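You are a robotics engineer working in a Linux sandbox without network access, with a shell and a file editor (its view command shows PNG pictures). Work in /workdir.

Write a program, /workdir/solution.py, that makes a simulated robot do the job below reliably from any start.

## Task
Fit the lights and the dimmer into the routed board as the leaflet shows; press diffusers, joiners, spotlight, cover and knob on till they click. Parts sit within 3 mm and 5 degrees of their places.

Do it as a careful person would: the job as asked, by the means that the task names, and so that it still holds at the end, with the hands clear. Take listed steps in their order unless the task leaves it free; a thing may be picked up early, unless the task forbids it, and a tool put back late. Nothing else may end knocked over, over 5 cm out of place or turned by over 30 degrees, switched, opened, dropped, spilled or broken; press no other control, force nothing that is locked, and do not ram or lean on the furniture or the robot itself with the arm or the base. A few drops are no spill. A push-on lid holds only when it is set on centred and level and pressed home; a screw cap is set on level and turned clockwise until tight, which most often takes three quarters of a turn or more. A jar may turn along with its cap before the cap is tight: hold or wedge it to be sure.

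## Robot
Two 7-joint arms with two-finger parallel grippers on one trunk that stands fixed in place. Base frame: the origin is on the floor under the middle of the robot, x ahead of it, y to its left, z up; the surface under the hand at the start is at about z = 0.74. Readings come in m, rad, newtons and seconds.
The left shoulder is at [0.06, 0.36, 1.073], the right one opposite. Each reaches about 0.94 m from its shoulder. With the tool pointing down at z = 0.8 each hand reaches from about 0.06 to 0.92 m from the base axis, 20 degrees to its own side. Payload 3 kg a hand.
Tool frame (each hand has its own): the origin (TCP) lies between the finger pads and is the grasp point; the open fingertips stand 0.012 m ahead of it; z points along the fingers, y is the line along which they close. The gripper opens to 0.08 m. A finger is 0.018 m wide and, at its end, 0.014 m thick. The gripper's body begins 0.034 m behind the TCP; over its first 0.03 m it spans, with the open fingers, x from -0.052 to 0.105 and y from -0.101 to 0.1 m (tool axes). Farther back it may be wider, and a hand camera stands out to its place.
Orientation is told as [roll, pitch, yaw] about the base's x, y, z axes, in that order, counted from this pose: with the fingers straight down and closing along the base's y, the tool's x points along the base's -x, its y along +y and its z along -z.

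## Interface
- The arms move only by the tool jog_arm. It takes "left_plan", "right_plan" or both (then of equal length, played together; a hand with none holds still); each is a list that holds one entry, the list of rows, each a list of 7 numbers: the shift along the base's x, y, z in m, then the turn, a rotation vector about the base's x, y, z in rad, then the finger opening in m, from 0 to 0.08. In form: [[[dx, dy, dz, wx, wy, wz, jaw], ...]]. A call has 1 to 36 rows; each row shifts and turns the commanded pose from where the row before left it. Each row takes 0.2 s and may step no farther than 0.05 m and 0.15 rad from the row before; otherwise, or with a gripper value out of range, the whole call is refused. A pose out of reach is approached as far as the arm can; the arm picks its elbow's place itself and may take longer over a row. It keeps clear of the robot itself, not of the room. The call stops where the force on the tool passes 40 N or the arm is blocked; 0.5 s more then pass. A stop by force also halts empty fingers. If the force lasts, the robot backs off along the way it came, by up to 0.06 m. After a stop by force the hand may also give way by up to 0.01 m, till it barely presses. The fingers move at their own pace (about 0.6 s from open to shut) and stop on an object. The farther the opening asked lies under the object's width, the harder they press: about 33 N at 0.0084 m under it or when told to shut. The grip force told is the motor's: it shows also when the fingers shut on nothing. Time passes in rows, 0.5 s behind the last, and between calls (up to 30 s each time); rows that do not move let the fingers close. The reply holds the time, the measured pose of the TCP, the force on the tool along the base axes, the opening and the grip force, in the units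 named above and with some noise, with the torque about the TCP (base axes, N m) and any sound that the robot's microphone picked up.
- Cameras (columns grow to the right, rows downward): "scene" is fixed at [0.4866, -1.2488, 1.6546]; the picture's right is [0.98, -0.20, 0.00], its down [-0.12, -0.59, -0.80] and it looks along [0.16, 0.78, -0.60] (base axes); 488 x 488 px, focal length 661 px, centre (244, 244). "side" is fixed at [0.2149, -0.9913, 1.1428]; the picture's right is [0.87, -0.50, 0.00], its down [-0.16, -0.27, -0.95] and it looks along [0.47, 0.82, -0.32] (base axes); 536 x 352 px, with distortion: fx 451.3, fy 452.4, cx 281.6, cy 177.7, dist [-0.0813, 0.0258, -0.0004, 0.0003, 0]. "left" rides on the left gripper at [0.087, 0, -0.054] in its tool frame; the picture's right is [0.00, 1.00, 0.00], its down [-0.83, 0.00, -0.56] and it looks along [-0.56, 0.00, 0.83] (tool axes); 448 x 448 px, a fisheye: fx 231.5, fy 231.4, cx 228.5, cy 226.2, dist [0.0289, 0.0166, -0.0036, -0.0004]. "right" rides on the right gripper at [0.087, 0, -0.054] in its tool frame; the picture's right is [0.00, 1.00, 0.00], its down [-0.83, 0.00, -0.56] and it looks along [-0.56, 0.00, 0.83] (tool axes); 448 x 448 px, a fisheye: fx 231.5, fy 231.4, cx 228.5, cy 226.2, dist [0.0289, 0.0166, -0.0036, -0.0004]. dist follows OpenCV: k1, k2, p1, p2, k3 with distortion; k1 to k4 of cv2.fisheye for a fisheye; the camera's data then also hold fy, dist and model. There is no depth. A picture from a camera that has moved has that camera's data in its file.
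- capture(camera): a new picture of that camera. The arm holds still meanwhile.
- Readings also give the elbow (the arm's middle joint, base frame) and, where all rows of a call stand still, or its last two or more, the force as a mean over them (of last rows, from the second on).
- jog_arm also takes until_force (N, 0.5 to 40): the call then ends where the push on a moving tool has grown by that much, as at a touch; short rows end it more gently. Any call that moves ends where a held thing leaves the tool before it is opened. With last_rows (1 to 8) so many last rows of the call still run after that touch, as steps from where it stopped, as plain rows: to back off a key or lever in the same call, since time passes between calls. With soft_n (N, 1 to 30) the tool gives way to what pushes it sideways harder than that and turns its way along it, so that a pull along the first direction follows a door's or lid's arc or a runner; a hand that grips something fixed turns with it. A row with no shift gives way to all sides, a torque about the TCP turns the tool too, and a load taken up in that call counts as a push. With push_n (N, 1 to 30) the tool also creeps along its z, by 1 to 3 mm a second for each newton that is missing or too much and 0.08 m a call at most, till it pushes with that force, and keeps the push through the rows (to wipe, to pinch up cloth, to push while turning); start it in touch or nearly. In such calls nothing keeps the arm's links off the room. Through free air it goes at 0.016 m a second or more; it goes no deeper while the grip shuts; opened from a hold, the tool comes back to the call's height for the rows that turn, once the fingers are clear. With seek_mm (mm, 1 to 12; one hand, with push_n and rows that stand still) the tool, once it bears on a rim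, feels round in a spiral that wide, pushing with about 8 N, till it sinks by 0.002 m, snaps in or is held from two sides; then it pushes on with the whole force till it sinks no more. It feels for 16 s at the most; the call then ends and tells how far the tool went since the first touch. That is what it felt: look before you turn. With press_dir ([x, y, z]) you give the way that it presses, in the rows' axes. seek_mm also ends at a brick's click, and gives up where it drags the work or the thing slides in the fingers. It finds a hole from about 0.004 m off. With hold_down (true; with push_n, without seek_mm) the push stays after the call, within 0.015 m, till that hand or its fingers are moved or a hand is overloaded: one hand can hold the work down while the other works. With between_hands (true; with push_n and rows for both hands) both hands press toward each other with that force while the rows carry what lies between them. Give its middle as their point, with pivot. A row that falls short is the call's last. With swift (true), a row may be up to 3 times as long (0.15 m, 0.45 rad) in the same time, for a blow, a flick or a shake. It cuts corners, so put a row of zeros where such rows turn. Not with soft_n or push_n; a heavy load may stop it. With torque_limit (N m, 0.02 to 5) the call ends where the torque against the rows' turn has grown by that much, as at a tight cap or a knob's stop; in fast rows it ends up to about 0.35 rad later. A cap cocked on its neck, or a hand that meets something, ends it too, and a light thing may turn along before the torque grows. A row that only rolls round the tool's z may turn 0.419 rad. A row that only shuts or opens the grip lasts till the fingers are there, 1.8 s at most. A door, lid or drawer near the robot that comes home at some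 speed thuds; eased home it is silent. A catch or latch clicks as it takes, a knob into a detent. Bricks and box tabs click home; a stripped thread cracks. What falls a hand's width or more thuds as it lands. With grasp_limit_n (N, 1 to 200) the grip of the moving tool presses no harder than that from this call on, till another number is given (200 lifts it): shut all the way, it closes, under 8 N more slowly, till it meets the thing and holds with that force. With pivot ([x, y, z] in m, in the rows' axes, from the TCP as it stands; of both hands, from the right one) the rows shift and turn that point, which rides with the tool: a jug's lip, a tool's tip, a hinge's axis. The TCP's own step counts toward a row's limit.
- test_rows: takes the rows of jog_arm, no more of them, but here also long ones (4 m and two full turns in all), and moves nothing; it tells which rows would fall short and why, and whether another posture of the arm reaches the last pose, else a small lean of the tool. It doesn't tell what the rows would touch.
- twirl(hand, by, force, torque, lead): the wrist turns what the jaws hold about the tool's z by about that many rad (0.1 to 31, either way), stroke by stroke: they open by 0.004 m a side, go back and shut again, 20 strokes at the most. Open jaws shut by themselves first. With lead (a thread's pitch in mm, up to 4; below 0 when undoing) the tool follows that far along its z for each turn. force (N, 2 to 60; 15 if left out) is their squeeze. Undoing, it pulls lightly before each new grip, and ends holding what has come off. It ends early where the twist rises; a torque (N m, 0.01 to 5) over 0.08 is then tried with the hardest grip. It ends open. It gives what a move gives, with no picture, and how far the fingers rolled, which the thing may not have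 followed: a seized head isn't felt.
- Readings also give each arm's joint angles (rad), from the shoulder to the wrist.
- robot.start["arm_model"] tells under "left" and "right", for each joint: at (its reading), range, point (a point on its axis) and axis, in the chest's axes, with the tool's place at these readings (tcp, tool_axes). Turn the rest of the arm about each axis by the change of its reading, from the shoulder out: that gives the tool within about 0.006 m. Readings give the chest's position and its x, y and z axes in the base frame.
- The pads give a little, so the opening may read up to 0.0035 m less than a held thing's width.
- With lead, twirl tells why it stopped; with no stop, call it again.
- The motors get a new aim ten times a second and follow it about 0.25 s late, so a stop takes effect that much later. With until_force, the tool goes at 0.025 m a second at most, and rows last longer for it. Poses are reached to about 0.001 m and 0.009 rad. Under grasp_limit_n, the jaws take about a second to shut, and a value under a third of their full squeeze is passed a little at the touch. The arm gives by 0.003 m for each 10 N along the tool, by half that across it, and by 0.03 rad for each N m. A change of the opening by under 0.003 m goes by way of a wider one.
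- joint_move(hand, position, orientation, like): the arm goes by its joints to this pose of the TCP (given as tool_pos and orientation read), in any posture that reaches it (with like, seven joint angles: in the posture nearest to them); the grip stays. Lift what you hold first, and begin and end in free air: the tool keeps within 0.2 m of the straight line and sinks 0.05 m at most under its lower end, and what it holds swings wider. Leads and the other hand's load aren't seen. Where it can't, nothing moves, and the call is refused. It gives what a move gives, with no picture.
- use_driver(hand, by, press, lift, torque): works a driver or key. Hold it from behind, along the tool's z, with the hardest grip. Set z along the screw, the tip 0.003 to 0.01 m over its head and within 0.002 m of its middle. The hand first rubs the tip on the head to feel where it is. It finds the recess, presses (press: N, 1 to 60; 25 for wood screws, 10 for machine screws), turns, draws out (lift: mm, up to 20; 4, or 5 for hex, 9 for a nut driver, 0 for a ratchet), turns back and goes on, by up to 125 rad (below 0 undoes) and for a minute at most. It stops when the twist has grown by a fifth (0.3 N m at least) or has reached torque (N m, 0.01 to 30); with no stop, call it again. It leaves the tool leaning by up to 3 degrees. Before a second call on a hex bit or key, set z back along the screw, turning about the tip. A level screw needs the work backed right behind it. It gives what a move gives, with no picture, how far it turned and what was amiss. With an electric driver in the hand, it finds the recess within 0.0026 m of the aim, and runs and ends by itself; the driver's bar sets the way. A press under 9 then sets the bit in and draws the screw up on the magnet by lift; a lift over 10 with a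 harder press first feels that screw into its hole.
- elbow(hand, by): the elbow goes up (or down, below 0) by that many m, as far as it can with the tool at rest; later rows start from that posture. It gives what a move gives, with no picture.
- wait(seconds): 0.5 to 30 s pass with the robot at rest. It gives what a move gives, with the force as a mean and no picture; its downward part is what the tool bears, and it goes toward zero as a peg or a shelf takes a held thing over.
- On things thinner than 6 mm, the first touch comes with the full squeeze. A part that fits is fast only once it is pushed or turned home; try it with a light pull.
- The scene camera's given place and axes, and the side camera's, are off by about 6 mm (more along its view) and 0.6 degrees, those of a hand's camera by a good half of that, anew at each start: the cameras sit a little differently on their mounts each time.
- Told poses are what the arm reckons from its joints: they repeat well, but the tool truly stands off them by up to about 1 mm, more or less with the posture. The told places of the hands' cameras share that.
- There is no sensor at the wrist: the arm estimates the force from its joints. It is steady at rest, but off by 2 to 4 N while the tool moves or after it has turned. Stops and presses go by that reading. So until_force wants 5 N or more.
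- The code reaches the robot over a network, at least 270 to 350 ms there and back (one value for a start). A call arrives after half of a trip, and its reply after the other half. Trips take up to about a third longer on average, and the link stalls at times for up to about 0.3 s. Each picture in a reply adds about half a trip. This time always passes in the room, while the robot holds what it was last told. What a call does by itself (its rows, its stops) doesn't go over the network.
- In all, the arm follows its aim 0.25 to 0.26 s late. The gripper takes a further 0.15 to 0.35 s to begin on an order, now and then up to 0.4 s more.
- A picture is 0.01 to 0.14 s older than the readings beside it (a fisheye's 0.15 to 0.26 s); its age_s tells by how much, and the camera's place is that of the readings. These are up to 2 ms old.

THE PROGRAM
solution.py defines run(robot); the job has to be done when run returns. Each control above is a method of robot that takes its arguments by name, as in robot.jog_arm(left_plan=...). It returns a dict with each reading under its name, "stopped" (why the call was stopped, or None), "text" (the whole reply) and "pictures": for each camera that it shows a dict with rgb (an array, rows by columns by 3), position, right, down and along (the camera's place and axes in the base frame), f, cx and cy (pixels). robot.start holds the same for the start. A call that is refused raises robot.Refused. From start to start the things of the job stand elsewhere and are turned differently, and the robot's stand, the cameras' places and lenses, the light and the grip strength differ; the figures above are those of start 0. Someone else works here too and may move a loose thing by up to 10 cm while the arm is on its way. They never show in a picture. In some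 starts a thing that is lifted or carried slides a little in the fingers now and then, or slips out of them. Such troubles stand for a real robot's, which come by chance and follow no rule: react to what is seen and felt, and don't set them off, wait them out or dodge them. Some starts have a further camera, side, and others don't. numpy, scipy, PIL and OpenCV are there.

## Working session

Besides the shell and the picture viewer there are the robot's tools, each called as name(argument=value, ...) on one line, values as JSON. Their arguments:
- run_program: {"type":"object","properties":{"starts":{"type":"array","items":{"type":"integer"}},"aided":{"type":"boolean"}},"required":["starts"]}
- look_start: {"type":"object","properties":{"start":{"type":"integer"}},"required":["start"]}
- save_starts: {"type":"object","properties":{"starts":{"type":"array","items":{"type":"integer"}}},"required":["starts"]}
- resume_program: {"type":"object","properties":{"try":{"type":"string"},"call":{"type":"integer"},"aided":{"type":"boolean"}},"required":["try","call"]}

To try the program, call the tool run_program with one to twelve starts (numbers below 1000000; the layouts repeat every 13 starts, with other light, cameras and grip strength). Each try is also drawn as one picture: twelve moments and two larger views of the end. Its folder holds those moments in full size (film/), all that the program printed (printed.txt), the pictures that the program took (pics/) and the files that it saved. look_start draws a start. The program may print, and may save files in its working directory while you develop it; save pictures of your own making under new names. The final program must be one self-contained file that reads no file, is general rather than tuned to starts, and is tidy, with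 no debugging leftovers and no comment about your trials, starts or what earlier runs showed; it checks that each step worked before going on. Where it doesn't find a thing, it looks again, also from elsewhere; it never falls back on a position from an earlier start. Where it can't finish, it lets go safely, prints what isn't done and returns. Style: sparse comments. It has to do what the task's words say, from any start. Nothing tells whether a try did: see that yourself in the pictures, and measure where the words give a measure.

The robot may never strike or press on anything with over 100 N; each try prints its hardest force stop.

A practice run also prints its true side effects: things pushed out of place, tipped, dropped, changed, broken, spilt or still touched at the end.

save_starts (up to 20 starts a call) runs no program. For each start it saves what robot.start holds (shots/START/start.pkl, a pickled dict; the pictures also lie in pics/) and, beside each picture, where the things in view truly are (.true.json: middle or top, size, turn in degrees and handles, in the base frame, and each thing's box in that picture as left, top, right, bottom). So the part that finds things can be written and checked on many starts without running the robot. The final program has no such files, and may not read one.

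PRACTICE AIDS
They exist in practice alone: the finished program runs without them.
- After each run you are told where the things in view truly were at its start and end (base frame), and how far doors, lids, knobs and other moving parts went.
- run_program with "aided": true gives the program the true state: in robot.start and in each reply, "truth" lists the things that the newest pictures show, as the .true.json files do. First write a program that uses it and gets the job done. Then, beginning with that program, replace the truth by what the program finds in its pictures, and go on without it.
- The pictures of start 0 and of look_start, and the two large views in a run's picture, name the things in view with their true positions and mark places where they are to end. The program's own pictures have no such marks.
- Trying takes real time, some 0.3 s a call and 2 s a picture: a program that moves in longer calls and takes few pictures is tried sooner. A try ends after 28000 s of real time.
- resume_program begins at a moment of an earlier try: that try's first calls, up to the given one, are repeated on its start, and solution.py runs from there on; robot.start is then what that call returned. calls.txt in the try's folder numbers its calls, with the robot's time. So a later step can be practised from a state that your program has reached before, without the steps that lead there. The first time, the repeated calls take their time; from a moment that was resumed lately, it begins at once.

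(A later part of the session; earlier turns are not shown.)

```bash
cd /workdir && cat src/c_find.py
```

```text
# ---------------------------------------------------------------- finding things on the table

class Grid:
    """A top-down raster: rows run along x, columns along y."""

    def __init__(self, low, high, cell):
        self.low, self.cell = np.array(low, float), cell
        self.size = tuple(np.ceil((np.array(high) - low) / cell).astype(int))

    def points(self):
        return np.stack(np.indices(self.size), -1) * self.cell + self.low

    def index(self, points):
        index = ((points[..., :2] - self.low) / self.cell).round().astype(int)
        return index[..., 0].clip(0, self.size[0] - 1), index[..., 1].clip(0, self.size[1] - 1)

    def footprint(self, points, margin=0.0):
        mask = np.zeros(self.size, np.uint8)
        outline = cv2.convexHull(((points[:, 1::-1] - self.low[::-1]) / self.cell * 16).round().astype(np.int32))
        cv2.fillConvexPoly(mask, outline, 1, shift=4)
        if margin:
            cv2.polylines(mask, [outline], True, 1, max(1, round(2 * margin / self.cell)), shift=4)
        return mask > 0


def ramp(value, start, end):
    return np.clip((value - start) / (end - start), 0, 1)


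def pocket_outline(size, at):
    return Prism(size, 23, 24).hull + [at[0] * MM, at[1] * MM, 0]


def from_above(view, points):
    """The picture resampled at the given points, and how well each of them is seen."""
    pixels = view.project(points)
    ray = view.camera[:3, 3] - points
    distance = norm(ray, axis=-1)
    quality = (ray[..., 2].clip(0) / distance) ** 3 / np.maximum(distance, 0.2) ** 2 * 0.04
    smooth = cv2.GaussianBlur(view.rgb, (0, 0), 0.7)
    return view.sample(smooth, pixels) + 4, quality * (view.sample(view.open, pixels) > 0)


def table_colour(colour, weight):
    """The commonest near-neutral colour."""
    samples = np.log(colour[weight > 0.05][::7])
    if len(samples) < 50:
        return np.full(3, 140.0)
    hue = samples - samples.mean(1, keepdims=True)
    for width, centre in ((0.16, np.zeros(3)), (0.08, None), (0.05, None)):
        centre = np.median(hue[near], 0) if centre is None else centre
        near = norm(hue - centre, axis=1) < max(width, np.percentile(norm(hue - centre, axis=1), 5))
    return np.exp(np.median(samples[near], 0))


def colour_maps(views, grid, board=None):
    """How white, black, green, gold, red, wooden and bare each cell looks, merged over the views."""
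    on_board = pockets = np.zeros(grid.size, bool)
    if board is not None:
        on_board = grid.footprint(apply(board, BOARD.hull))
        pockets = np.any([grid.footprint(apply(board, pocket_outline(*p)), 0.003) for p in POCKETS], 0)
    height = TABLE + np.where(on_board, 0.036, 0.017 if board is not None else BOARD.height)
    points, total, maps = np.dstack([grid.points(), height]), 1e-9, {}
    for view in views:
        colour, weight = from_above(view, points)
        if board is not None:
            beside, off_top = (from_above(view.without([apply(board, body)]), points)[1] > 0
                               for body in (BOARD.hull, pocket_outline((330, 210), (0, 0))))
            weight = weight * np.where(on_board, ~off_top, beside)
        colour = np.log(colour / table_colour(colour, weight * ~on_board))
        ground = np.zeros_like(colour)
        for region in (on_board, ~on_board):
            known = region & ~pockets & (weight > 0)
            if known.sum() > 50:
                filled = np.where(known[..., None], colour, np.median(colour[known], 0))
                coded = (filled * 60 + 160).clip(0, 255).astype(np.uint8)
                ground[region] = (cv2.medianBlur(coded, int(0.055 / grid.cell) * 2 + 1)[region] - 160.0) / 60
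        (r, g, b), lift, hue = colour.transpose(2, 0, 1), colour - ground, np.ptp(colour, axis=2)
        scores = {
            "white": np.where(on_board, ramp(hue, 0.26, 0.16) * ramp(lift[..., 2], -0.4, -0.2),
                              ramp(hue, 0.42, 0.25) * ramp(lift[..., 0], 0.08, 0.26)),
            "black": ramp(hue + 0.2 * pockets, 0.6, 0.35) * ramp(lift.mean(2), -0.22, -0.5),
            "green": ramp(g - np.maximum(r, b), 0.08, 0.22),
            "gold": ramp(g - b - 0.25 * on_board, 0.12, 0.35) * ramp(r - g, 0.5, 0.35) * ramp(r - g, -0.05, 0.05),
            "red": ramp(r - np.maximum(g, b), 0.55, 0.8),
            "wood": ramp(g - b, 0.08, 0.18) * ramp(r - g, 0.24, 0.16) * ramp(r, -0.1, 0.1),
            "bare": ramp(hue, 0.16, 0.09) * ramp(abs(lift.mean(2) + 0.1), 0.42, 0.26),
        }
        total = total + weight
        for name, score in scores.items():
            maps[name] = maps.get(name, 0) + score * weight
    maps = {name: (score / (total + 0.004)).astype(np.float32) for name, score in maps.items()}
    return maps | {"seen": total, "open": np.ones(grid.size, np.float32)}


def stencil(shape, yaw, cell):
    """Matched filter: the footprint counts for, a band round it against."""
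    half = int(np.hypot(shape.length, shape.width) / 2 / cell) + 7
    x, y = np.abs(((np.stack(np.indices((2 * half + 1,) * 2), -1) - half) * cell @ flat(0, 0, 0, yaw)[:2, :2])
                  .transpose(2, 0, 1))
    if shape.round:
        past = [np.hypot(x, y) - shape.width / 2]
        outside = past[0]
    else:
        past = [x - shape.length / 2, y - shape.width / 2]
        outside = np.maximum(*past)
    inside = ramp(outside, cell / 2, -cell / 2)
    bands = [(outside < 0.01) & (own > 0.003) & (other < 0 if own is not other else True)
             for own, other in zip(past, past[::-1])]
    return (inside / inside.sum() - sum(band / band.sum() for band in bands) * 0.7).astype(np.float32)


def board_stencil(yaw, cell):
    grid = Grid((-0.22, -0.22), (0.22 + cell / 2,) * 2, cell)
    pose = flat(0, 0, 0, yaw)
    holes = np.any([grid.footprint(apply(pose, pocket_outline(*p))) for p in POCKETS], 0)
    wood = grid.footprint(apply(pose, BOARD.hull))
    band = grid.footprint(apply(pose, BOARD.hull), 0.015) & ~wood
    wood &= ~holes
    return (wood / wood.sum() - 0.6 * holes / holes.sum() - 0.4 * band / band.sum()).astype(np.float32)


def matches(score, grid, stencils, count, least, size=(0.04, 0.04)):
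    """The best places and headings for a set of (yaw, stencil) in a score map, each with room of that size."""
    best, heading = np.full(grid.size, -1, np.float32), np.zeros(grid.size)
    for yaw, kernel in stencils:
        response = cv2.filter2D(score, -1, kernel, borderType=cv2.BORDER_CONSTANT)
        heading[response > best] = yaw
        best = np.maximum(best, response)
    found = []
    while len(found) < count and best.max() > least:
        row, column = np.unravel_index(best.argmax(), grid.size)
        found.append((best[row, column], *(grid.low + np.array([row, column]) * grid.cell), heading[row, column]))
        taken = apply(flat(*found[-1][1:3], 0, found[-1][3]), corners((-0.5, 0.5), (-0.5, 0.5), (0,)) * [*size, 0])
        best[grid.footprint(taken)] = -1
    return found


def guess_board(views):
    grid = Grid((0.4, -0.6), (1.2, 0.6), 0.005)
    stencils = [(yaw, board_stencil(yaw, grid.cell)) for yaw in np.arange(0, 360, 4) * DEG]
    return [flat(x, y, TABLE, yaw) for _, x, y, yaw in matches(colour_maps(views, grid)["wood"], grid, stencils, 1, 0.25)]


def find_board(views):
    fits = [fit_shape(BOARD, guess, [view], (7, 7, 4, 0.5, 0.5, 2), search=(20, 10))
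            for guess in guess_board(views) for view in views]
    fit = max(fits, key=lambda fit: fit.support * fit.seen, default=Fit(None))
    return levelled(fit.pose, TABLE) if fit.support > 0.5 else None


def find_leaflet(maps, grid, board):
    """The foot of the leaflet, which stands behind the board; its x axis points to the back."""
    paper = np.clip(maps["white"] + maps["wood"], 0, 1) * ~grid.footprint(apply(board, BOARD.hull), 0.004)
    offsets = (np.stack(np.indices((241, 241)), -1) - 120) * grid.cell
    stencils = []
    for yaw in np.arange(-40, 41, 2) * DEG:
        back, side = (offsets @ flat(0, 0, 0, yaw)[:2, :2]).transpose(2, 0, 1)
        sheet, front = (abs(side) < 0.21) & (abs(back - 0.01) < 0.01), (abs(side) < 0.21) & (abs(back + 0.01) < 0.01)
        stencils.append((yaw, (sheet / sheet.sum() - front / front.sum()).astype(np.float32)))
    for _, x, y, yaw in matches(paper.astype(np.float32), grid, stencils, 8, 0.35):
        if x > board[0, 3] + 0.08:
            return flat(x - 0.008, y, TABLE, yaw)
    return None


@dataclass(eq=False)
class Part:
    """seat: place on the board. depth: how far it sinks into what guides it. tip: height of the fingertips on it.
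    let_go: height over its seat at which it is released. base: the part that it goes on.
    pose: None while it is lost; last: where it was then."""
    name: str
    shape: Shape
    colours: tuple
    seat: np.ndarray
    depth: float
    tip: float
    let_go: float = 0.0
    base: object = None
    pose: object = None
    last: object = None
    seated: bool = False
    pushed: bool = False
    moves: int = 0
    searches: int = 0
    doubts: int = 0

    @property
    def clicks(self):
        return not self.let_go

    @property
    def hull(self):
        return apply(self.pose, self.shape.hull)

    @property
    def centre(self):
        return apply(self.pose, self.shape.middle)

    def forget(self):
        self.last, self.pose, self.seated, self.searches = self.centre, None, False, 0


def make_parts():
    """All parts in the leaflet's order."""
    def seat(place, z):
        return flat(place[0] * MM, place[1] * MM, z * MM, place[2] * DEG)

    bars = [Part(f"{size} light bar", light_bar(length), ("white",), seat(CHANNELS[size], 14), 0.01, 0.0065, 0.005)
            for size, length in LENGTHS.items()]
    diffusers = [Part(f"{size} diffuser", diffuser(length), ("white",), seat(CHANNELS[size], 25), 0.005, 0.0065, base=bar)
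                 for (size, length), bar in zip(LENGTHS.items(), bars)]
    joiners = [Part("joiner", JOINER, ("black", "gold"), seat(place, 14), 0.01, 0.0115) for place in JOINER_PLACES]
    spotlight = Part("spotlight", SPOTLIGHT, ("white",), seat(SPOT_PLACE, 14), 0.01, 0.0115)
    module = Part("dimmer module", MODULE, ("green",), seat(DIMMER_PLACE, 14), 0.01, 0.008, 0.0035)
    cover = Part("dimmer cover", COVER, ("black",), seat(DIMMER_PLACE, 24), 0.01, 0.003, base=module)
    knob = Part("dimmer knob", KNOB, ("gold",), seat(DIMMER_PLACE, 40), 0.012, 0.003, base=module)
    return bars + diffusers + joiners + [spotlight, module, cover, knob]


def best_views(views, hull, count):
    def merit(view):
        ray = view.camera[:3, 3] - hull.mean(0)
        inside = view.sample(view.open, view.project(hull)[None]).mean()
        return inside ** 3 * unit(ray)[2] ** 2 / max(norm(ray), 0.15) ** 2

    ranked = sorted(((merit(v), k) for k, v in enumerate(views)), reverse=True)
    return [views[k] for score, k in ranked[:count] if score > 0.25 * ranked[0][0]]


def led_contrast(shape, pose, views):
    """How much yellower a strip is at the places of a light bar's LEDs than between them."""
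    x = led_places(shape.length / MM)
    points = apply(pose, np.stack([np.c_[x + shift, 0 * x, 0 * x + 12] for shift in (0, -6.25, 6.25)]) * MM)
    best = 0.0
    for view in views:
        pixels = view.project(points)
        colour, seen = np.log(view.sample(view.rgb, pixels) + 10), view.sample(view.open, pixels).all(0)
        yellow = colour[..., 0] - colour[..., 2]
        if seen.sum() >= 2:
            best = max(best, np.median((yellow[0] - yellow[1:].max(0))[seen]))
    return best


def likeness(part, pose, views):
    """Tells upright light bars from diffusers, which have the same outline."""
    if not part.shape.slim or not upright(pose):
        return 1.0
    lit = ramp(led_contrast(part.shape, pose, views), 0.01, 0.05)
    return 1 - 0.7 * (lit if part.clicks else 1 - lit)


def right_hue(part, pose, views):
    """Whether the pictures have the part's own hue where it would be."""
    inner = apply(pose, 0.4 * part.shape.middle + 0.6 * part.shape.skin)
    samples = [np.log(colour / table_colour(view.rgb + 4, view.open))[weight > 0]
               for view in views for colour, weight in [from_above(view, inner[None])]]
    r, g, b = np.median(np.vstack(samples), 0)
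    hues = {"green": g - max(r, b) > 0.1, "gold": g - b > max(0.33, r - g + 0.2)}
    return hues.get(part.colours[0], np.ptp([r, g, b]) < 0.27)


def rest_height(board, point):
    """Height of what lies under a point: the board or the table."""
    inside = (abs(apply(inv(board), point)[:2]) < [BOARD.length / 2, BOARD.width / 2]).all()
    return TABLE + BOARD.height * inside


def upright(pose):
    return tilt_of(pose) < 1.5 * DEG


def standing(shape, doubt):
    """Prior spread for a part at rest, with its place known to about doubt mm."""
    return doubt, doubt, 0.4, 0.1, 0.1, 0.06 * doubt / shape.length


def blobs(part, maps, grid):
    """Places that have the part's colour and about its outline, as (match, x, y, yaw)."""
    shape = part.shape
    yaws = np.arange(0, shape.period, 0.007 / shape.length) if shape.period else [0.0]
    score = np.clip(sum(maps[name] for name in part.colours), 0, 1) * maps["open"]
    return matches(score, grid, [(yaw, stencil(shape, yaw, grid.cell)) for yaw in yaws], 8, 0.1,
                   (1.6 * shape.length, 1.6 * shape.width))


def sightings(part, views, maps, grid, board):
    """Places where the part seems to stand upright, as (quality, pose)."""
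    for match, x, y, yaw in blobs(part, maps, grid):
        pose = flat(x, y, rest_height(board, (x, y, 0)), yaw)
        near = best_views(views, apply(pose, part.shape.hull), 2)
        fit = fit_shape(part.shape, pose, near, standing(part.shape, 3)) if near else Fit(pose)
        if fit.seen > 0.4:
            yield fit.support * min(1, 0.4 + match) * likeness(part, fit.pose, near), fit.pose


def lying(shape, place, views, levels):
    """The best fit of a part that lies near a place in any way; levels: the heights of the ground there."""
    def best_fit(starts, spread):
        fits = [fit_shape(shape, start, views, spread, place, (16, 8, 4)) for start in starts]
        return max(fits, key=lambda fit: fit.evidence)

    def turned(pose, vector):
        middle = frame(apply(pose, shape.middle), place[:3, :3])
        return middle @ frame(rotation=turn(vector)) @ inv(middle) @ pose

    sway, level_fits = np.minimum([12, 0.9 / shape.length, 0.5 / shape.length], 12), []
    for rest in shape.rests():
        period = shape.period if abs(rest[2, 2]) > 0.99 else 2 * np.pi
        for yaws in np.array_split(np.arange(0, period - 0.01, np.pi if shape.slim else 30 * DEG) if period else [0], 2):
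            starts = [levelled(place, level) @ flat(0, 0, 0, yaw) @ rest for level in levels for yaw in yaws]
            level_fits += [best_fit(starts, (4 + 4 * shape.slim, 4, 0.3, 0.1, 0.1, sway[2]))] if starts else []
    best = max(level_fits, key=lambda fit: fit.evidence)
    if len(levels) == 1:
        return best
    tips = np.r_[np.diag(sway)[:2], -np.diag(sway)[:2], [[0, 0, 0]]] * 1.7 * DEG
    leaning = best_fit([turned(fit.pose, tip) for fit in level_fits for tip in tips], np.r_[4, 3, 4, sway])
    return leaning if leaning.evidence > 1.2 * best.evidence + 5 else best


def disc(radius, grid):
    return cv2.getStructuringElement(cv2.MORPH_ELLIPSE, (2 * round(radius / grid.cell) + 1,) * 2)


def table_top(maps, grid, board):
    """The cells that belong to the table, with what lies on it."""
    known = (maps["bare"] > 0.5) | grid.footprint(apply(board, BOARD.hull), 0.01)
    known = cv2.morphologyEx(known.astype(np.uint8), cv2.MORPH_OPEN, disc(0.008, grid))
    known = cv2.morphologyEx(known, cv2.MORPH_CLOSE, disc(0.06, grid))
    labels = cv2.connectedComponents(cv2.morphologyEx(known, cv2.MORPH_OPEN, disc(0.03, grid)))[1]
    return labels == labels[grid.index(board[:3, 3])]


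def find_parts(parts, views, maps, grid, board):
    """Gives a pose to each of the parts that is seen; large ones first, so that they explain their cells."""
    for part in sorted(parts, key=lambda p: (-p.shape.length, p.clicks)):
        quality, pose = max(sightings(part, views, maps, grid, board), key=lambda s: s[0], default=(0, None))
        print(part.name, round(quality, 2), end="; ")  # DEV
        if quality > 0.36:
            part.pose = pose
            maps["open"][grid.footprint(part.hull, 0.004)] = 0
```

```bash
cd /workdir && sed -n 1,330p src/d_plan.py
```

```text
# ---------------------------------------------------------------- the arm and hand among the things

def box_points(x, y, z, pitch):
    """Points on the two faces of a box (mm, tool frame) that face down when the hand leans."""
    x, y, z = (np.linspace(low, high, int((high - low) / pitch) + 2) for low, high in (x, y, z))
    return np.r_[corners(x, y, z[-1:]), corners(x[:1], y, z)] * MM


BODY_BOXES = np.array([((-19, 19), (-102, 102), (-45, -34)), ((-27, 27), (-104, 104), (-100, -45)),
                       ((-53, -25), (-19, 19), (-93, -47)), ((25, 110), (-16, 16), (-90, -42)),
                       ((-48, 48), (-85, 85), (-130, -100))])
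FINGER_BOXES = np.array([((-9, 9), (0, 13.5), (-7, 12)), ((-10, 10), (6, 19), (-22, -12)),
                         ((-11, 11), (6, 26), (-34, -22))])
BODY = np.vstack([box_points(*box, 10) for box in BODY_BOXES])
FINGER = np.vstack([box_points(*box, pitch) for box, pitch in zip(FINGER_BOXES, (4, 7, 7))])
MAX_STRETCH, TWIST_MIDDLE, TWIST_SPAN = 0.712, -0.785, 2.74
LEANS = np.array([0, 10, 20, 30, 40]) * DEG
ROOMS = np.array([0, 2, 3.5, 5.5, 8]) * MM


def finger_points(gap):
    one = FINGER + [0, gap / 2, 0]
    return np.r_[one, one * [1, -1, 1]]


def hand_boxes(gap):
    fingers = FINGER_BOXES * MM + [[0], [gap / 2], [0]]
    boxes = np.r_[BODY_BOXES * MM, fingers, fingers * [[1], [-1], [1]]]
    return boxes.mean(2), np.ptp(boxes, axis=2) / 2


def hands_apart(gap, others, other_gap):
    """Clearance between a hand and another one, at each of the given poses in its frame (by separating axes)."""
    (middles, halves), (other_middles, other_halves) = hand_boxes(gap), hand_boxes(other_gap)
    theirs = others[:, :3, :3].swapaxes(1, 2)
    own = np.broadcast_to(np.eye(3), theirs.shape)
    crossed = np.cross(own[:, :, None], theirs[:, None]).reshape(-1, 9, 3)
    axes = unit(np.concatenate([own, theirs, crossed], 1)).swapaxes(1, 2)
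    placed = other_middles @ theirs + others[:, None, :3, 3]
    apart = abs((placed @ axes)[:, None] - (middles @ axes)[:, :, None])
    apart -= (halves @ abs(axes))[:, :, None] + (other_halves @ abs(theirs @ axes))[:, None]
    return apart.max(3).min((1, 2))


def tool_at(position, heading, lean):
    """Tool poses. heading: the side that the camera is on; lean: how far the fingers swing toward that side."""
    heading, lean = np.broadcast_arrays(heading, lean, np.asarray(position)[..., 0])[:2]
    c, s, up, out = np.cos(heading), np.sin(heading), np.cos(lean), np.sin(lean)
    tools = np.tile(np.eye(4), heading.shape + (1, 1))
    for column, axis in enumerate(([c * up, s * up, out], [s, -c, 0 * c], [c * out, s * out, -up])):
        tools[..., :3, column] = np.stack(axis, -1)
    tools[..., :3, 3] = position
    return tools


def heading_of(tool):
    return np.arctan2(tool[0, 1], -tool[1, 1])


def tip_drop(lean):
    """How far the lowest corner of a fingertip lies under the TCP."""
    return 0.012 * np.cos(lean) + 0.009 * abs(np.sin(lean))


def fingertips_on(point, heading, lean):
    """Tool poses whose fingertips bear on the point."""
    tools = tool_at(point, heading, lean)
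    edge = np.multiply.outer(np.where(np.asarray(lean) > 0.03, -0.009, 0), [1, 0, 0]) + [0, 0, 0.012]
    tools[..., :3, 3] -= np.einsum("...ij,...j->...i", tools[..., :3, :3], edge)
    return tools


class Reach:
    """What a tool pose asks of one arm; side is 1 for the left arm and -1 for the right."""

    def __init__(self, shoulder, side):
        self.shoulder, self.side = np.array(shoulder), side

    def posture(self, tools):
        """The distance from shoulder to wrist, and the angles of the last two joints."""
        x, y, z = np.einsum("...i,...ij->j...", tools[..., :3, 3] - self.shoulder, tools[..., :3, :3])
        along, across = z - 0.207, np.hypot(x, y) - 0.088
        stretch = np.hypot(along, across)
        forearm = np.arccos(np.clip((0.0476 + stretch ** 2) / (0.7856 * stretch), -1, 1)) + 0.211
        twist = wrap(self.side * np.arctan2(-y, -x) - TWIST_MIDDLE) + TWIST_MIDDLE
        return stretch, np.arctan2(across, along) - forearm, twist

    def strain(self, tools):
        """0 for easy poses, 1 at the limit of what is planned with, more beyond it."""
        stretch, bend, twist = self.posture(tools)
        return np.maximum.reduce([(stretch - MAX_STRETCH) / 0.04 + 1, (0.25 - bend) / 0.55,
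                                  (abs(twist - TWIST_MIDDLE) - TWIST_SPAN) / 0.3 + 1, 0 * bend])


MAP = Grid((0.3, -0.9), (1.2, 0.8), MM)


def paint(image, points, value):
    outline = cv2.convexHull(((points[:, 1::-1] - MAP.low[::-1]) / MAP.cell * 16).round().astype(np.int32))
    cv2.fillConvexPoly(image, outline, float(value), shift=4)


def sink(tools, points, height):
    """How far the tools would have to rise for the points to clear a height map."""
    world = points @ tools[..., :3, :3].swapaxes(-1, -2) + tools[..., None, :3, 3]
    return (height[MAP.index(world)] - world[..., 2]).max(-1)


class Terrain:
    """Height map of everything on the table; the hand's body keeps a wider berth than its fingers."""

    def __init__(self, height, table):
        self.height, self.table = height, table
        self.close = cv2.dilate(height, np.ones((3, 3), np.uint8))
        self.wide = cv2.dilate(height, np.ones((13, 13), np.uint8)) + 0.004

    def room(self, tools, width):
        """How far each finger can open from a part of that width; below 0 if the hand doesn't fit at all."""
        room, fits = np.full(len(tools), -1.0), np.flatnonzero(sink(tools, BODY, self.wide) < 0)
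        for extra in ROOMS:
            fits = fits[sink(tools[fits], finger_points(width + 2 * extra), self.height) < -0.0005]
            room[fits] = extra
        grazing = np.any([sink(tools, finger_points(width + extra), self.close) > 0 for extra in (0, 0.004)], 0)
        return np.where(grazing, np.minimum(room, ROOMS[1]), room)


class Grips:
    """All ways to hold a part at one pose: cost by arm, by hold (lean and offset) and by heading."""

    def __init__(self, part, pose, reaches, terrain=None, least_room=0.0):
        shape = part.shape
        lean, share = corners(LEANS, (0, -0.11, 0.11, -0.22, 0.22)).T[:, :, None]
        heading = yaw_of(pose) + np.arange(0, 2 * np.pi - 0.01, shape.period or 15 * DEG)
        offset = share * (shape.length if shape.slim else 0.021)
        position = np.stack(np.broadcast_arrays(offset * np.cos(heading), offset * np.sin(heading),
                                                part.tip + tip_drop(lean)), -1)
        self.pose, self.tools = pose, tool_at(pose[:3, 3] + position, heading, lean)
        strain = np.array([reach.strain(self.tools) for reach in reaches])
        self.twist = np.array([reach.posture(self.tools)[2] for reach in reaches])
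        self.cost = np.where(strain > 1, np.inf, strain ** 2) + ((lean / DEG - 15) / 40) ** 2 + abs(share) * 2
        self.cost += RANDOM.random(strain.shape) * 0.3 * max(part.moves - 3, 0) if upright(pose) else np.inf
        self.room = np.full(self.tools.shape[:2], ROOMS[-1])
        if terrain:
            useful = np.isfinite(self.cost).any(0)
            self.room[useful] = terrain.room(self.tools[useful], shape.width)
            self.cost += np.where(self.room < least_room, np.inf, (1 - self.room / ROOMS[-1]) ** 2 * 1.5)


@dataclass
class Move:
    """One arm takes a part from one tool pose to another: kind is fit, set down, stand up, drag, push or pull."""
    cost: float
    kind: str = ""
    part: object = None
    arm: int = 0
    start: object = None
    end: object = None
    width: float = 0.0
    end_gap: float = 0.0

    @property
    def possible(self):
        return np.isfinite(self.cost)

    @property
    def opening(self):
        return max(self.end_gap - 0.003, self.width + 0.003)


NO_MOVE = Move(np.inf)


def cheapest(moves):
    return min(moves, key=lambda move: move.cost, default=NO_MOVE)


def link(kind, part, first, second):
    """The best carry between two sets of grips."""
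    cost = first.cost[..., None] + second.cost[..., None, :] + 0.2 * abs(first.twist[..., None] - second.twist[..., None, :])
    arm, hold, i, j = best = np.unravel_index(cost.argmin(), cost.shape)
    return Move(cost[best] + 2, kind, part, arm, first.tools[hold, i], second.tools[hold, j],
                part.shape.width, part.shape.width + 2 * second.room[hold, j])


def closing_lines(shape, pose):
    """The directions along which the fingers can close on a part, however it lies."""
    x, y, z = pose[:3, :3].T
    if shape.round:
        level = unit(np.cross(UP, z) + 1e-6 * x)
        return [line for line in turn(np.outer(np.arange(12) * 15 * DEG, z)) @ level if abs(line[2]) < 0.25]
    lines = [line for line in ([y, z] if shape.slim else [y]) if abs(line[2]) < 0.45]
    if shape.slim and not lines:
        lines = [unit(np.cross(UP, x))]
    return lines + [x] * int(shape.length < 0.07 and abs(x[2]) < 0.45)


def grip_offsets(shape):
    return np.linspace(-1, 1, 5) * min(0.045, shape.length / 2 - 0.01) if shape.slim else np.zeros(1)


def free_grips(part, reaches, terrain, with_part):
    """The ways to pick up a part that needn't stand upright, as moves without an end."""
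    shape, pose = part.shape, part.pose
    depths = [(-6, 0), (-3, 0.1)] + [(0, 0.8), (3, 2)] * int(not shape.round or abs(pose[2, 2]) > 0.7)
    for line, sign in itertools.product(closing_lines(shape, pose), (1, -1)):
        heading, slope = np.arctan2(sign * line[0], -sign * line[1]), np.arcsin(sign * line[2])
        roll = turn(flat(0, 0, 0, heading)[:3, 0] * -np.clip(slope, -15 * DEG, 15 * DEG))
        width = np.ptp(apply(pose, shape.hull) @ line)
        offsets = grip_offsets(shape) if width < shape.length / 2 else [0]
        for lean, offset in corners(np.array([-20, -10, 0, 15, 30, 40]) * DEG, offsets):
            middle = apply(pose, shape.middle + [offset, 0, 0]) + UP * tip_drop(lean)
            tools = np.array([frame(middle + UP * z * MM, roll @ tool_at(middle, heading, lean)[:3, :3]) for z, _ in depths])
            room = np.where(sink(tools, BODY, with_part.wide) < 0, terrain.room(tools, width), -1)
            costs = [cost + (1 - r / ROOMS[-1]) ** 2 * 1.5 + (r < ROOMS[2]) * 3 if r >= ROOMS[1] else np.inf
                     for r, (_, cost) in zip(room, depths)]
            tool, cost = tools[np.argmin(costs)], min(costs) + 3 * abs(slope) + 10 * abs(offset) + 0.5 * abs(lean)
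            for arm, reach in enumerate(reaches):
                if np.isfinite(cost) and reach.strain(tool) <= 1:
                    yield Move(2 + cost + reach.strain(tool) ** 2, "stand up", part, arm, tool, width=width)


def between_pads(shape, hold):
    """A pose in the tool frame, centred between the pads and turned flush with them."""
    line, middle = hold[1, :3], apply(hold, shape.middle)
    faces = np.r_[np.eye(3), -np.eye(3), [unit(line * [1, 1, 0]) * shape.round]]
    face = faces[np.argmax(faces @ line)]
    rotation = hold[:3, :3] @ turn(swing(face, line) * (face @ line > np.cos(20 * DEG)))
    return frame(middle * [1, 0, 1] - rotation @ shape.middle, rotation)


def aligned(shape, hold, tool, place):
    """The tool pose, turned as little as possible, that puts the held part at the place."""
    change = yaw_of(tool @ hold) - yaw_of(place)
    change -= wrap(change, shape.period) if shape.period else 0
    return place @ flat(0, 0, 0, change) @ inv(hold)


def stance(shape, tool, hold, gap):
    """The most upright pose in which the hand can put the held part on a table, if it would then stand up."""
    pose = tool @ hold
    axis = pose[:3, :3].T @ unit(swing(UP, pose[:3, 2]))
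    for tilt in np.arange(0, 0.72 * shape.tipping, 3 * DEG):
        rest = shape.resting(turn(axis * tilt))
        hand = rest @ inv(hold)
        if (hand[2, 2] < -np.cos(42 * DEG) and apply(hand, BODY)[:, 2].min() > 0.0055
                and apply(hand, finger_points(gap + 0.007))[:, 2].min() > 0.001):
            return rest
    return None


def best_take(part, hold, gap):
    """The cost and the pose, in the part's frame, of the other hand's best upright grip on a held part."""
    shape = part.shape
    heading, lean, offset = corners(np.arange(0, 2 * np.pi - 0.01, shape.period or 15 * DEG), LEANS, grip_offsets(shape)).T
    takes = tool_at(np.c_[offset, 0 * offset, max(part.tip, 0.006) + tip_drop(lean)], heading, lean)
    ways = [frame(UP * first) @ hold @ takes @ frame(-UP * second)
            for first, second in ((0, 0), (0.02, 0), (0.045, 0), (0, 0.02), (0, 0.045))]
    apart = np.min([hands_apart(gap + 0.008, way, shape.width + 0.008) for way in ways], 0)
    cost = np.where(apart < 0.004, np.inf, 3 * ramp(apart, 0.015, 0.004) + 0.5 * lean + 5 * abs(offset)) + ways[0][:, 2, 2] + 1
    return cost.min(), takes[cost.argmin()]


def waiting_pose(tool):
    """Where a hand stands, fingers down, before it turns toward the other one."""
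    return frame(backed(tool, 0.16)[:3, 3], turn(swing(tool[:3, 2], -UP)) @ tool[:3, :3])


def meeting(reaches, between):
    """Poses of the left and the right tool for a hand-over; between: the right one in the left one's frame."""
    def cost(tools):
        return sum(reach.strain(tool) ** 2 + 2 * reach.strain(waiting_pose(tool)) ** 2 + 3 * tool[2, 2] - tool[0, 2]
                   for reach, tool in zip(reaches, tools))

    facing = turn(swing(unit(UP - between[:3, 2] + 1e-4), [0, -1, 0]))
    lefts = [frame((0.66, 0, TABLE + 0.21), turn([0, roll, 0]) @ facing) for roll in np.arange(24) * 15 * DEG]
    return min(((left, left @ between) for left in lefts), key=cost)


def route(reach, start, twist, goal, terrain, gap, load=None):
    """Waypoints up, across and down; they swing toward the shoulder where reach or tall things ask for it."""
    def bearing(tool):
        return np.arctan2(*(tool[:3, 3] - reach.shoulder)[1::-1])

    expected = bearing(goal) - bearing(start) + reach.side * (reach.posture(goal)[2] - twist)
    spin = expected + wrap(heading_of(goal) - heading_of(start) - expected)
    tilt = rotvec(turn(-spin * UP) @ goal[:3, :3] @ start[:3, :3].T)
    shift = goal[:3, 3] - start[:3, 3]
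    shares = np.linspace(0, 1, int(max(norm(shift) / 0.012, abs(spin) / 0.07, norm(tilt) / 0.04)) + 2)
    line = np.array([frame(start[:3, 3] + t * shift, turn(t * spin * UP) @ turn(t * tilt) @ start[:3, :3]) for t in shares])
    pulls = np.arange(-4, 25) * 0.01
    tools = np.repeat(line[:, None], len(pulls), 1)
    tools[..., :2, 3] += unit(reach.shoulder[:2] - line[:, None, :2, 3]) * pulls[:, None]
    low = finger_points(gap)[::3] if load is None else np.r_[finger_points(gap)[::3], load]
    lowest = (tools[..., 2, :3] @ low.T).min(-1) + tools[..., 2, 3]
    rise = np.maximum.reduce([sink(tools, BODY, terrain.wide) + 0.003, sink(tools, low, terrain.wide) + 0.004,
                              TABLE + 0.043 - lowest])
    needed = tools[..., 2, 3] + rise
    tools[..., 2, 3] += rise.clip(0)
    strain = reach.strain(tools)
    cost = 0.3 * strain ** 2 + 30 * (strain - 0.9).clip(0) + 30 * (lowest + rise - TABLE - 0.06).clip(0) * (rise > 0) + abs(pulls)
    if load is not None:
        cost += 0.5 * ~terrain.table[MAP.index(tools[..., :3, 3] - [0.04, 0, 0])]
    jump = abs(pulls[:, None] - pulls) / 0.01
    jump = np.where(jump < 2.5, 0.03 * jump ** 2, np.inf)
    total, back = np.where(pulls == 0, 0, np.inf), []
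    for row in cost[1:]:
        back.append((total + jump).argmin(1))
        total = (total + jump).min(1) + row
    picks = [4]
    for previous in back[::-1]:
        picks.insert(0, previous[picks[0]])
    steps = np.arange(len(shares))
    path, needed = tools[steps, picks], needed[steps, picks]
    ridge = np.minimum(np.maximum.accumulate(needed), np.maximum.accumulate(needed[::-1])[::-1])
    path[:, 2, 3] = np.maximum(line[:, 2, 3], maximum_filter1d(ridge, 9))
    return [path[0], *path[:-1:2], path[-1], path[-1], goal]


# ---------------------------------------------------------------- the state of the table, and what to do next

SEARCHES = 3
RIMS = [(flat(0, -0.0815, 0), 0.057), (flat(0, 0.0949, 0, np.pi), 0.0302),
        (flat(0.1524, 0, 0, np.pi / 2), 0.0352), (flat(-0.1524, 0.012, 0, -np.pi / 2), 0.0352)]


class Scene:
    def __init__(self, reaches):
        self.reaches, self.parts, self.board = reaches, make_parts(), None
```

```bash
cd /workdir && sed -n 330,600p src/d_plan.py; cat src/e_arm.py
```

```text
        self.reaches, self.parts, self.board = reaches, make_parts(), None
        self.fixed = np.full(MAP.size, TABLE, np.float32)
        self.table = np.ones(MAP.size, bool)

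    def add_leaflet(self, foot):
        back, side = ((MAP.points() - foot[:2, 3]) @ foot[:2, :2]).transpose(2, 0, 1)
        sheet = (abs(side) < 0.215) & (back > -0.004)
        self.fixed[sheet] = TABLE + np.minimum(0.004 + (back[sheet] + 0.004) * 2.2, 0.28)

    def known(self, without=()):
        return [part for part in self.parts if part.pose is not None and part not in without]

    def bodies(self, without=()):
        return [apply(part.pose, solid.hull) for part in self.known(without) for solid in part.shape.solids]

    def at_seat(self, part):
        """Whether a loose part lies in or on its seat, so that a push may bring it home."""
        off = inv(self.board @ part.seat) @ part.pose
        askew = abs(wrap(yaw_of(off), part.shape.period)) if part.shape.period else 0
        return norm(off[:2, 3]) < 0.0025 and off[2, 3] < part.depth + 0.002 and tilt_of(off) < 8 * DEG and askew < 3 * DEG

    def rides(self, part):
        return part.seated or rest_height(self.board, part.centre) > TABLE

    def move_board(self, board):
        for part in self.known():
            if self.rides(part):
                part.pose = board @ inv(self.board) @ part.pose
        self.board = board

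    def terrain(self, without=(), added=()):
        height = self.fixed.copy()
        if self.board is not None:
            paint(height, apply(self.board, BOARD.hull), TABLE + BOARD.height)
            for pocket in POCKETS:
                paint(height, apply(self.board, pocket_outline(*pocket)), TABLE + 0.014)
        unsure = [grown(np.array([[*part.last[:2], rest_height(self.board, part.last) + 0.04]]), 0.09)
                  for part in self.parts
                  if part.pose is None and part.last is not None and part.searches < SEARCHES and part not in without]
        for points in sorted([*self.bodies(without), *added, *unsure], key=lambda points: points[:, 2].max()):
            paint(height, points, points[:, 2].max())
        return Terrain(np.maximum(height, self.fixed * (self.fixed > TABLE + 0.001)), self.table)

    def grips(self, part, pose, terrain):
        return Grips(part, pose, self.reaches, terrain, ROOMS[2])

    def seat_grips(self, part, terrain, board=None):
        seat = (self.board if board is None else board) @ part.seat
        return Grips(part, shifted(seat, UP * part.let_go), self.reaches, terrain, ROOMS[1])

    def elbow_room(self, terrain, keep_out=()):
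        """Distance to the nearest step, edge or thing, wherever a part could be set down."""
        height = terrain.height
        even = cv2.morphologyEx(height, cv2.MORPH_GRADIENT, np.ones((3, 3), np.uint8)) < 1e-4
        free = even & ((abs(height - TABLE) < 1e-4) & self.table | (abs(height - TABLE - BOARD.height) < 1e-4))
        free = free.astype(np.uint8)
        for points in keep_out:
            paint(free, points, 0)
        return cv2.distanceTransform(free, cv2.DIST_L2, 3) * MAP.cell

    def spots(self, shape, near, terrain, keep_out=()):
        """Free places for a part, as (cost, pose): the best of each patch of the table."""
        space = self.elbow_room(terrain, keep_out)
        outline = np.r_[loop(shape.body.size, 0)[:, :3], [[0, 0, 0]]]
        centres = corners(np.arange(0.57, 0.86, 0.008), self.board[1, 3] + np.arange(-0.45, 0.46, 0.008), (0,))
        patches = {}
        for yaw in yaw_of(self.board) + (np.arange(0, shape.period - 0.01, 30 * DEG) if shape.period else np.zeros(1)):
            clearance = space[MAP.index(centres[:, None] + apply(flat(0, 0, 0, yaw), outline))].min(1)
            for centre, clear in zip(centres[clearance > 0.009], clearance[clearance > 0.009]):
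                height = rest_height(self.board, centre)
                cost = 2 * ramp(clear, 0.035, 0.009) ** 2 + 0.8 * (height > TABLE) + norm(centre[:2] - near[:2])
                key = (*(centre[:2] // 0.05), yaw)
                if cost < patches.get(key, (np.inf,))[0]:
                    patches[key] = cost, flat(*centre[:2], height, yaw)
        return list(patches.values())

    def set_down(self, part, terrain, here, onward, keep_out=()):
        """The best move to a free place; onward prices the rest of the way from the grips there."""
        def by_way_of(cost, pose, terrain):
            there = self.grips(part, pose, terrain)
            move = link("set down", part, here, there)
            move.cost += cost + onward(there)
            return move

        if not np.isfinite(here.cost).any():
            return NO_MOVE
        spots = self.spots(part.shape, part.centre, terrain, keep_out)
        hopes = sorted((by_way_of(*spot, None).cost, k, spot) for k, spot in enumerate(spots))
        best = NO_MOVE
        for hope, _, spot in hopes[:60]:
            if hope < best.cost:
                best = cheapest([best, by_way_of(*spot, terrain)])
        return best

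    def resting_place(self, part, reach, rest, hold, gap, near):
        """Where to put down a held part that is to rest that way: its pose there, and how far the fingers may open."""
        terrain, shape = self.terrain([part]), part.shape
        seats = [grown(apply(self.board @ other.seat, other.shape.hull), 0.015) for other in self.parts]
        turns = [flat(0, 0, 0, yaw) @ rest for yaw in np.arange(0, 2 * np.pi - 0.01, shape.period or 30 * DEG)]
        spots = self.spots(shape, near, terrain, seats)
        costs, poses = zip(*((cost, spot @ turned) for cost, spot in spots for turned in turns))
        tools = np.array(poses) @ inv(hold)
        strain = reach.strain(tools)
        cost = np.array(costs) + 2 * strain ** 2 + 20 * (strain > 1) + 10 * (0.64 - tools[:, 0, 3]).clip(0)
        best = np.argsort(cost)[:400]
        room = terrain.room(tools[best], gap)
        pick = np.argmin(cost[best] + (1 - room / ROOMS[-1]) ** 2 * 3 + 10 * (room < 0))
        return poses[best[pick]], gap + 2 * max(room[pick] - 0.001, 0.002)

    def stand_up(self, part, terrain, without=()):
        """The best grip from which one hand, or the two together, can put the part down upright."""
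        best = NO_MOVE
        for move in sorted(free_grips(part, self.reaches, terrain, self.terrain(without)), key=lambda move: move.cost):
            hold = inv(move.start) @ part.pose
            rest = stance(part.shape, move.start, hold, move.width) if move.cost < best.cost else None
            if rest is not None:
                move.cost += 2 * tilt_of(rest) / part.shape.tipping
            elif move.cost + 3 < best.cost:
                move.cost += 3 + best_take(part, hold, move.width)[0]
            else:
                continue
            best = cheapest([best, move])
        return best

    def drag(self, part, terrain, onward):
        """Pulls a part that can't be gripped to where it can, with both fingertips or one of them on its top."""
        shape, best = part.shape, NO_MOVE
        top = np.r_[part.centre[:2], apply(part.pose, shape.body.hull)[:, 2].max() + 0.002 * shape.slim]
        outline = grown(apply(part.pose, shape.skin), 0.003)
        blocked = terrain.height > part.hull[:, 2].min() + 0.002
        for (arm, reach), aside in itertools.product(enumerate(self.reaches), np.array([0, 22, -22, 34, -34, 46, -46]) * MM):
            bearing, gap = np.arctan2(*(part.centre - reach.shoulder)[1::-1]), max(2 * abs(aside) - 0.014, 0)
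            depths = [-0.3] if shape is MODULE else [-0.25, 0, 0.25]
            heading, lean, depth = corners(bearing + np.arange(-45, 46, 7.5) * DEG, LEANS[2:], depths).T
            tools = fingertips_on(top, heading, lean)
            tools[:, :3, 3] += tools[:, :3, 1] * aside + np.cross(UP, tools[:, :3, 1]) * depth[:, None] * shape.width
            for direction in bearing + np.arange(75, 290, 15) * DEG:
                strain, across = np.zeros(len(tools)), abs(np.sin(direction - yaw_of(part.pose))) * shape.slim
                for length in np.arange(0, 0.2, 0.015):
                    shift = length * np.array([np.cos(direction), np.sin(direction), 0])
                    moved, pose = tools + frame(shift) - np.eye(4), shifted(part.pose, shift)
                    strain = np.maximum(strain, reach.strain(moved))
                    free = np.flatnonzero(strain < 1.1)
                    strain[free] += 9 * (sink(moved[free], np.r_[BODY, finger_points(gap)[::2]], terrain.wide) > 0)
                    if strain.min() > 1.1 or length and (blocked[MAP.index(outline + shift)].any()
                                                         or not self.table[MAP.index(pose[:3, 3])]):
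                        break
                    costs = np.where(strain > 1.1, np.inf, 3 + (aside != 0) + strain - 2 * depth + across + 5 * length)
                    cost, k = costs.min(), costs.argmin()
                    if length and cost + onward(pose, None) < best.cost:
                        cost += onward(pose, terrain)
                        best = cheapest([best, Move(cost, "drag", part, arm, tools[k], moved[k], shape.width, gap)])
        return best

    def reachable(self, part, seat):
        """Prices the rest of the way for a part dragged to some pose, as if it then stood upright."""
        def onward(pose, terrain):
            standing = levelled(frame(apply(pose, part.shape.middle), pose[:3, :3]), rest_height(self.board, pose[:3, 3]))
            grips = self.grips(part, standing, terrain)
            return min(link("fit", part, grips, seat).cost, 7 + 2 * grips.cost.min())

        return onward

    def push(self, part, seat):
        arm, *best = np.unravel_index(seat.cost.argmin(), seat.cost.shape)
        return Move(seat.cost.min(), "push", part, arm, seat.tools[tuple(best)])

    def toward_seat(self, part, without=()):
        """The first move on the best way to the part's seat."""
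        terrain = self.terrain([part, *without])
        here, seat = self.grips(part, part.pose, terrain), self.seat_grips(part, terrain)
        if not np.isfinite(seat.cost).any():
            return NO_MOVE
        if self.at_seat(part) and not part.pushed:
            return self.push(part, seat)
        best = link("fit", part, here, seat)
        if best.cost > 5.5:
            best = cheapest([best, self.set_down(part, terrain, here, lambda grips: link("fit", part, grips, seat).cost)])
        if not best.possible:
            best = self.stand_up(part, terrain, without)
        return best if best.possible else self.drag(part, terrain, self.reachable(part, seat))

    def out_of_the_way(self, part, keep_out, board=None):
        terrain = self.terrain([part])
        here, seat = self.grips(part, part.pose, terrain), self.seat_grips(part, None, board)
        best = self.set_down(part, terrain, here, lambda grips: min(link("fit", part, grips, seat).cost, 7 + grips.cost.min()),
                             keep_out)
        if not best.possible:
            best = self.stand_up(part, terrain)
        return best if best.possible else self.drag(part, terrain, self.reachable(part, seat))

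    def next_move(self, part):
        """A move for the part itself or, failing that, for a loose part that is in its way."""
        twins = [other for other in self.known() if other.shape is part.shape and not other.seated]
        moves = {}
        for twin in twins:
            part.pose, twin.pose = twin.pose, part.pose
            moves[twin] = self.toward_seat(part)
            part.pose, twin.pose = twin.pose, part.pose
        twin = min(twins, key=lambda other: moves[other].cost)
        part.pose, twin.pose, move = twin.pose, part.pose, moves[twin]
        if move.possible:
            return move
        sites = [part.hull, apply(self.board @ part.seat, part.shape.hull)]
        loose = sorted((other for other in self.known([part]) if not other.seated),
                       key=lambda other: min(distance(other.hull, site) for site in sites))
        for blockers in [[other] for other in loose[:4]] + [loose[:count] for count in (2, 3, 4)]:
            freed = self.toward_seat(part, blockers)
            if freed.possible:
                way = np.r_[part.hull, part.hull + ((freed.end - freed.start)[:3, 3] if freed.kind == "drag" else 0)]
                keep_out = [grown(way, 0.02), grown(sites[1], 0.02)] + [other.hull for other in blockers]
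                move = cheapest(self.out_of_the_way(other, keep_out) for other in blockers)
                if move.possible:
                    break
        return move

    def work_place(self):
        """Where to pull the board so that all its places are within easy reach."""
        board, costs = self.board, {}
        edge = MAP.low[0] + MAP.cell * self.table[:, MAP.index(board[:3, 3])[1]].argmax()
        margin = apply(board, BOARD.hull)[:, 0].min() - edge
        for pull in [0.0, *np.arange(0.025, min(margin + 0.068, 0.135), 0.015)]:
            goal = shifted(board, [-pull, 0, 0])
            costs[pull] = 10 * pull + 2 * (pull > 0) + 40 * max(0, pull - margin - 0.015) + 2.5 * len(self.in_the_way(goal))
            self.board, done = goal, []
            for part in self.parts:
                cost = self.seat_grips(part, self.terrain(self.parts, done)).cost.min((1, 2))
                nearer = int(part.shape.period != np.pi if part.pose is None else part.pose[1, 3] < 0)
                costs[pull] += min(2 * cost[nearer], 2 * cost.min() + 3, 50)
                done += [apply(goal @ part.seat, solid.hull) for solid in part.shape.solids]
            self.board = board
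        return shifted(board, [-min(costs, key=costs.get), 0, 0])

    def board_off(self, goal):
        return norm(goal[:2, 3] - self.board[:2, 3])

    def in_the_way(self, goal):
        swept = np.r_[apply(self.board, BOARD.hull), apply(goal, BOARD.hull)]
        return [part for part in self.known()
                if self.board_off(goal) and not self.rides(part) and distance(part.hull, swept) < 0.005]

    def toward(self, goal):
        """The next move that gets the board to the goal: clear its way, then pinch it between near edge and pocket."""
        if self.in_the_way(goal):
            return cheapest(self.out_of_the_way(part, [apply(goal, BOARD.hull)], goal) for part in self.in_the_way(goal))
        place, width = min(RIMS, key=lambda rim: (self.board @ rim[0])[0, 3])
        terrain, moves = self.terrain(), []
        for heading, lean in corners(yaw_of(place) + np.array([0, np.pi]), LEANS):
            grip = tool_at(place[:3, 3] + UP * (0.0165 + tip_drop(lean)), heading, lean)
            start, end = self.board @ grip, goal @ grip
            if max(sink(start, finger_points(width + 0.006), terrain.height), sink(start, BODY, terrain.wide)) < 0:
                moves += [Move(reach.strain(start) ** 2 + reach.strain(end) ** 2 + (lean - 0.25) ** 2, "pull", None, arm,
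                               start, end, width) for arm, reach in enumerate(self.reaches) if reach.strain(start) <= 1]
        return cheapest(moves)


# ---------------------------------------------------------------- driving an arm

class Slipped(Exception):
    """What a hand held is gone."""


class Arm:
    FINGERS_DOWN = np.diag([-1, 1, -1])

    def __init__(self, robot, name):
        start = robot.start
        self.robot, self.name, self.side = robot, name, 1 if name == "left" else -1
        shoulder = np.array(start["arm_model"][name]["point"][0]) @ start["chest axes"] + start["chest position"]
        self.reach = Reach(shoulder, self.side)
        self.parking = tool_at((0.5, 0.45 * self.side, 1.0), np.pi, 0)
        self.held, self.sounds = 0.0, ""
        self.read(start)
        self.aim, self.jaw, self.parked, self.easy_joints = self.tool, 0.08, False, list(self.joints)
        self.mount = Mount(inv(self.tool) @ camera_frame(start["pictures"][name]))

    def read(self, reply):
        rotation = Rotation.from_euler("xyz", reply[f"{self.name}_orientation"]).as_matrix() @ self.FINGERS_DOWN
        self.tool = frame(reply[f"{self.name}_tool_pos"], rotation)
        self.gap, self.force = reply[f"{self.name}_finger_gap"], np.array(reply[f"{self.name}_ft_force"])
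        self.joints = reply[f"{self.name}_joint angles"]
        self.sounds += "".join(line for line in reply["text"].splitlines() if line.startswith("heard"))
        log_reply(self, reply)  # DEV
        if self.held and self.gap < max(self.held - 0.008, 0.003):
            self.held, self.aim = 0.0, self.tool
            raise Slipped(self)

    @property
    def clicked(self):
        return self.sounds.rfind("snap") > self.sounds.rfind("pop")

    def follow(self, poses, jaw=None, speed=0.15, rest=0, **options):
        """Moves through the poses and then stands still for some rows; False if the call was stopped."""
        if jaw is not None:
            self.jaw, self.held = float(np.clip(jaw, 0, 0.08)), 0.0
        rows = []
        for before, after in zip([self.aim, *poses], poses):
            step = np.r_[after[:3, 3] - before[:3, 3], rotvec(after[:3, :3] @ before[:3, :3].T)]
            count = int(max(norm(step[:3]) / (speed * 0.2), norm(step[3:]) / 0.145)) + 1
            rows += [[*(step / count).tolist(), self.jaw]] * count
        rows += [[0.0] * 6 + [self.jaw]] * rest
        rows = sabotage(self, rows, speed)  # DEV
        self.parked = False
        for first in range(0, len(rows), 36):
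            reply = self.robot.jog_arm(**{f"{self.name}_plan": [rows[first:first + 36]]}, **options)
            self.read(reply)
            if reply["stopped"]:
                self.aim = self.tool
                return False
        self.aim = poses[-1] if len(poses) else self.aim
        return True

    def arrive(self, poses, jaw=None, **options):
        """Like follow, but tells whether the tool truly got there, and goes on from where it is."""
        arrived = self.follow(poses, jaw, rest=1, **options) and self.near(poses[-1], 0.004, 3 * DEG)
        if not arrived:
            print("fell short", self.name, rel(poses[-1], self.tool, np.eye(4)), self.joints)  # DEV
            self.read(self.robot.wait(seconds=0.5))
        self.aim = self.tool
        return arrived

    def near(self, pose, shift, angle):
        return norm(pose[:3, 3] - self.tool[:3, 3]) < shift and norm(rotvec(pose[:3, :3] @ self.tool[:3, :3].T)) < angle

    def unwind(self):
        """Goes by the joints to the parking pose, in an easy posture."""
        orientation = Rotation.from_matrix(self.parking[:3, :3] @ self.FINGERS_DOWN).as_euler("xyz")
        with contextlib.suppress(self.robot.Refused):
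            self.read(self.robot.joint_move(hand=self.name, position=self.parking[:3, 3].tolist(),
                                            orientation=orientation.tolist(), like=self.easy_joints))
            self.aim = self.tool

    def open(self, gap):
        self.follow([], gap, rest=1)

    def close_on(self, width):
        """Shuts the fingers; True if they stop on something of about that width."""
        self.open(0)
        self.held = self.gap if max(width - 0.008, 0.005) < self.gap < width + 0.004 else 0.0
        return self.held > 0

    def nudge(self, pose, **options):
        """Moves on from where the joints say the tool is, which makes up for the arm's small misses."""
        self.aim = self.tool
        return self.follow([pose], **{"speed": 0.03, "rest": 1} | options)

    def raised(self, height):
        """The aim, put that far over where the tool is."""
        return shifted(self.aim, UP * (self.tool[2, 3] + height - self.aim[2, 3]))

    def wiggle(self, radius, twist):
        """Circles round the aim, so that what bears on a rim finds its hole."""
        angles = np.arange(17) * np.pi / 6
        poses = [frame(self.aim[:3, 3] + radius * np.array([np.cos(a), np.sin(a), 0]),
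                       turn(UP * twist * np.sin(2.25 * a)) @ self.aim[:3, :3]) for a in angles]
        self.follow([*poses, self.aim], rest=1)

    def look(self):
        reply = self.robot.capture(camera=self.name)
        view = View(reply["pictures"][self.name], self.mount, self.tool, self.gap)
        log_view(self, view, reply)  # DEV
        return view
```

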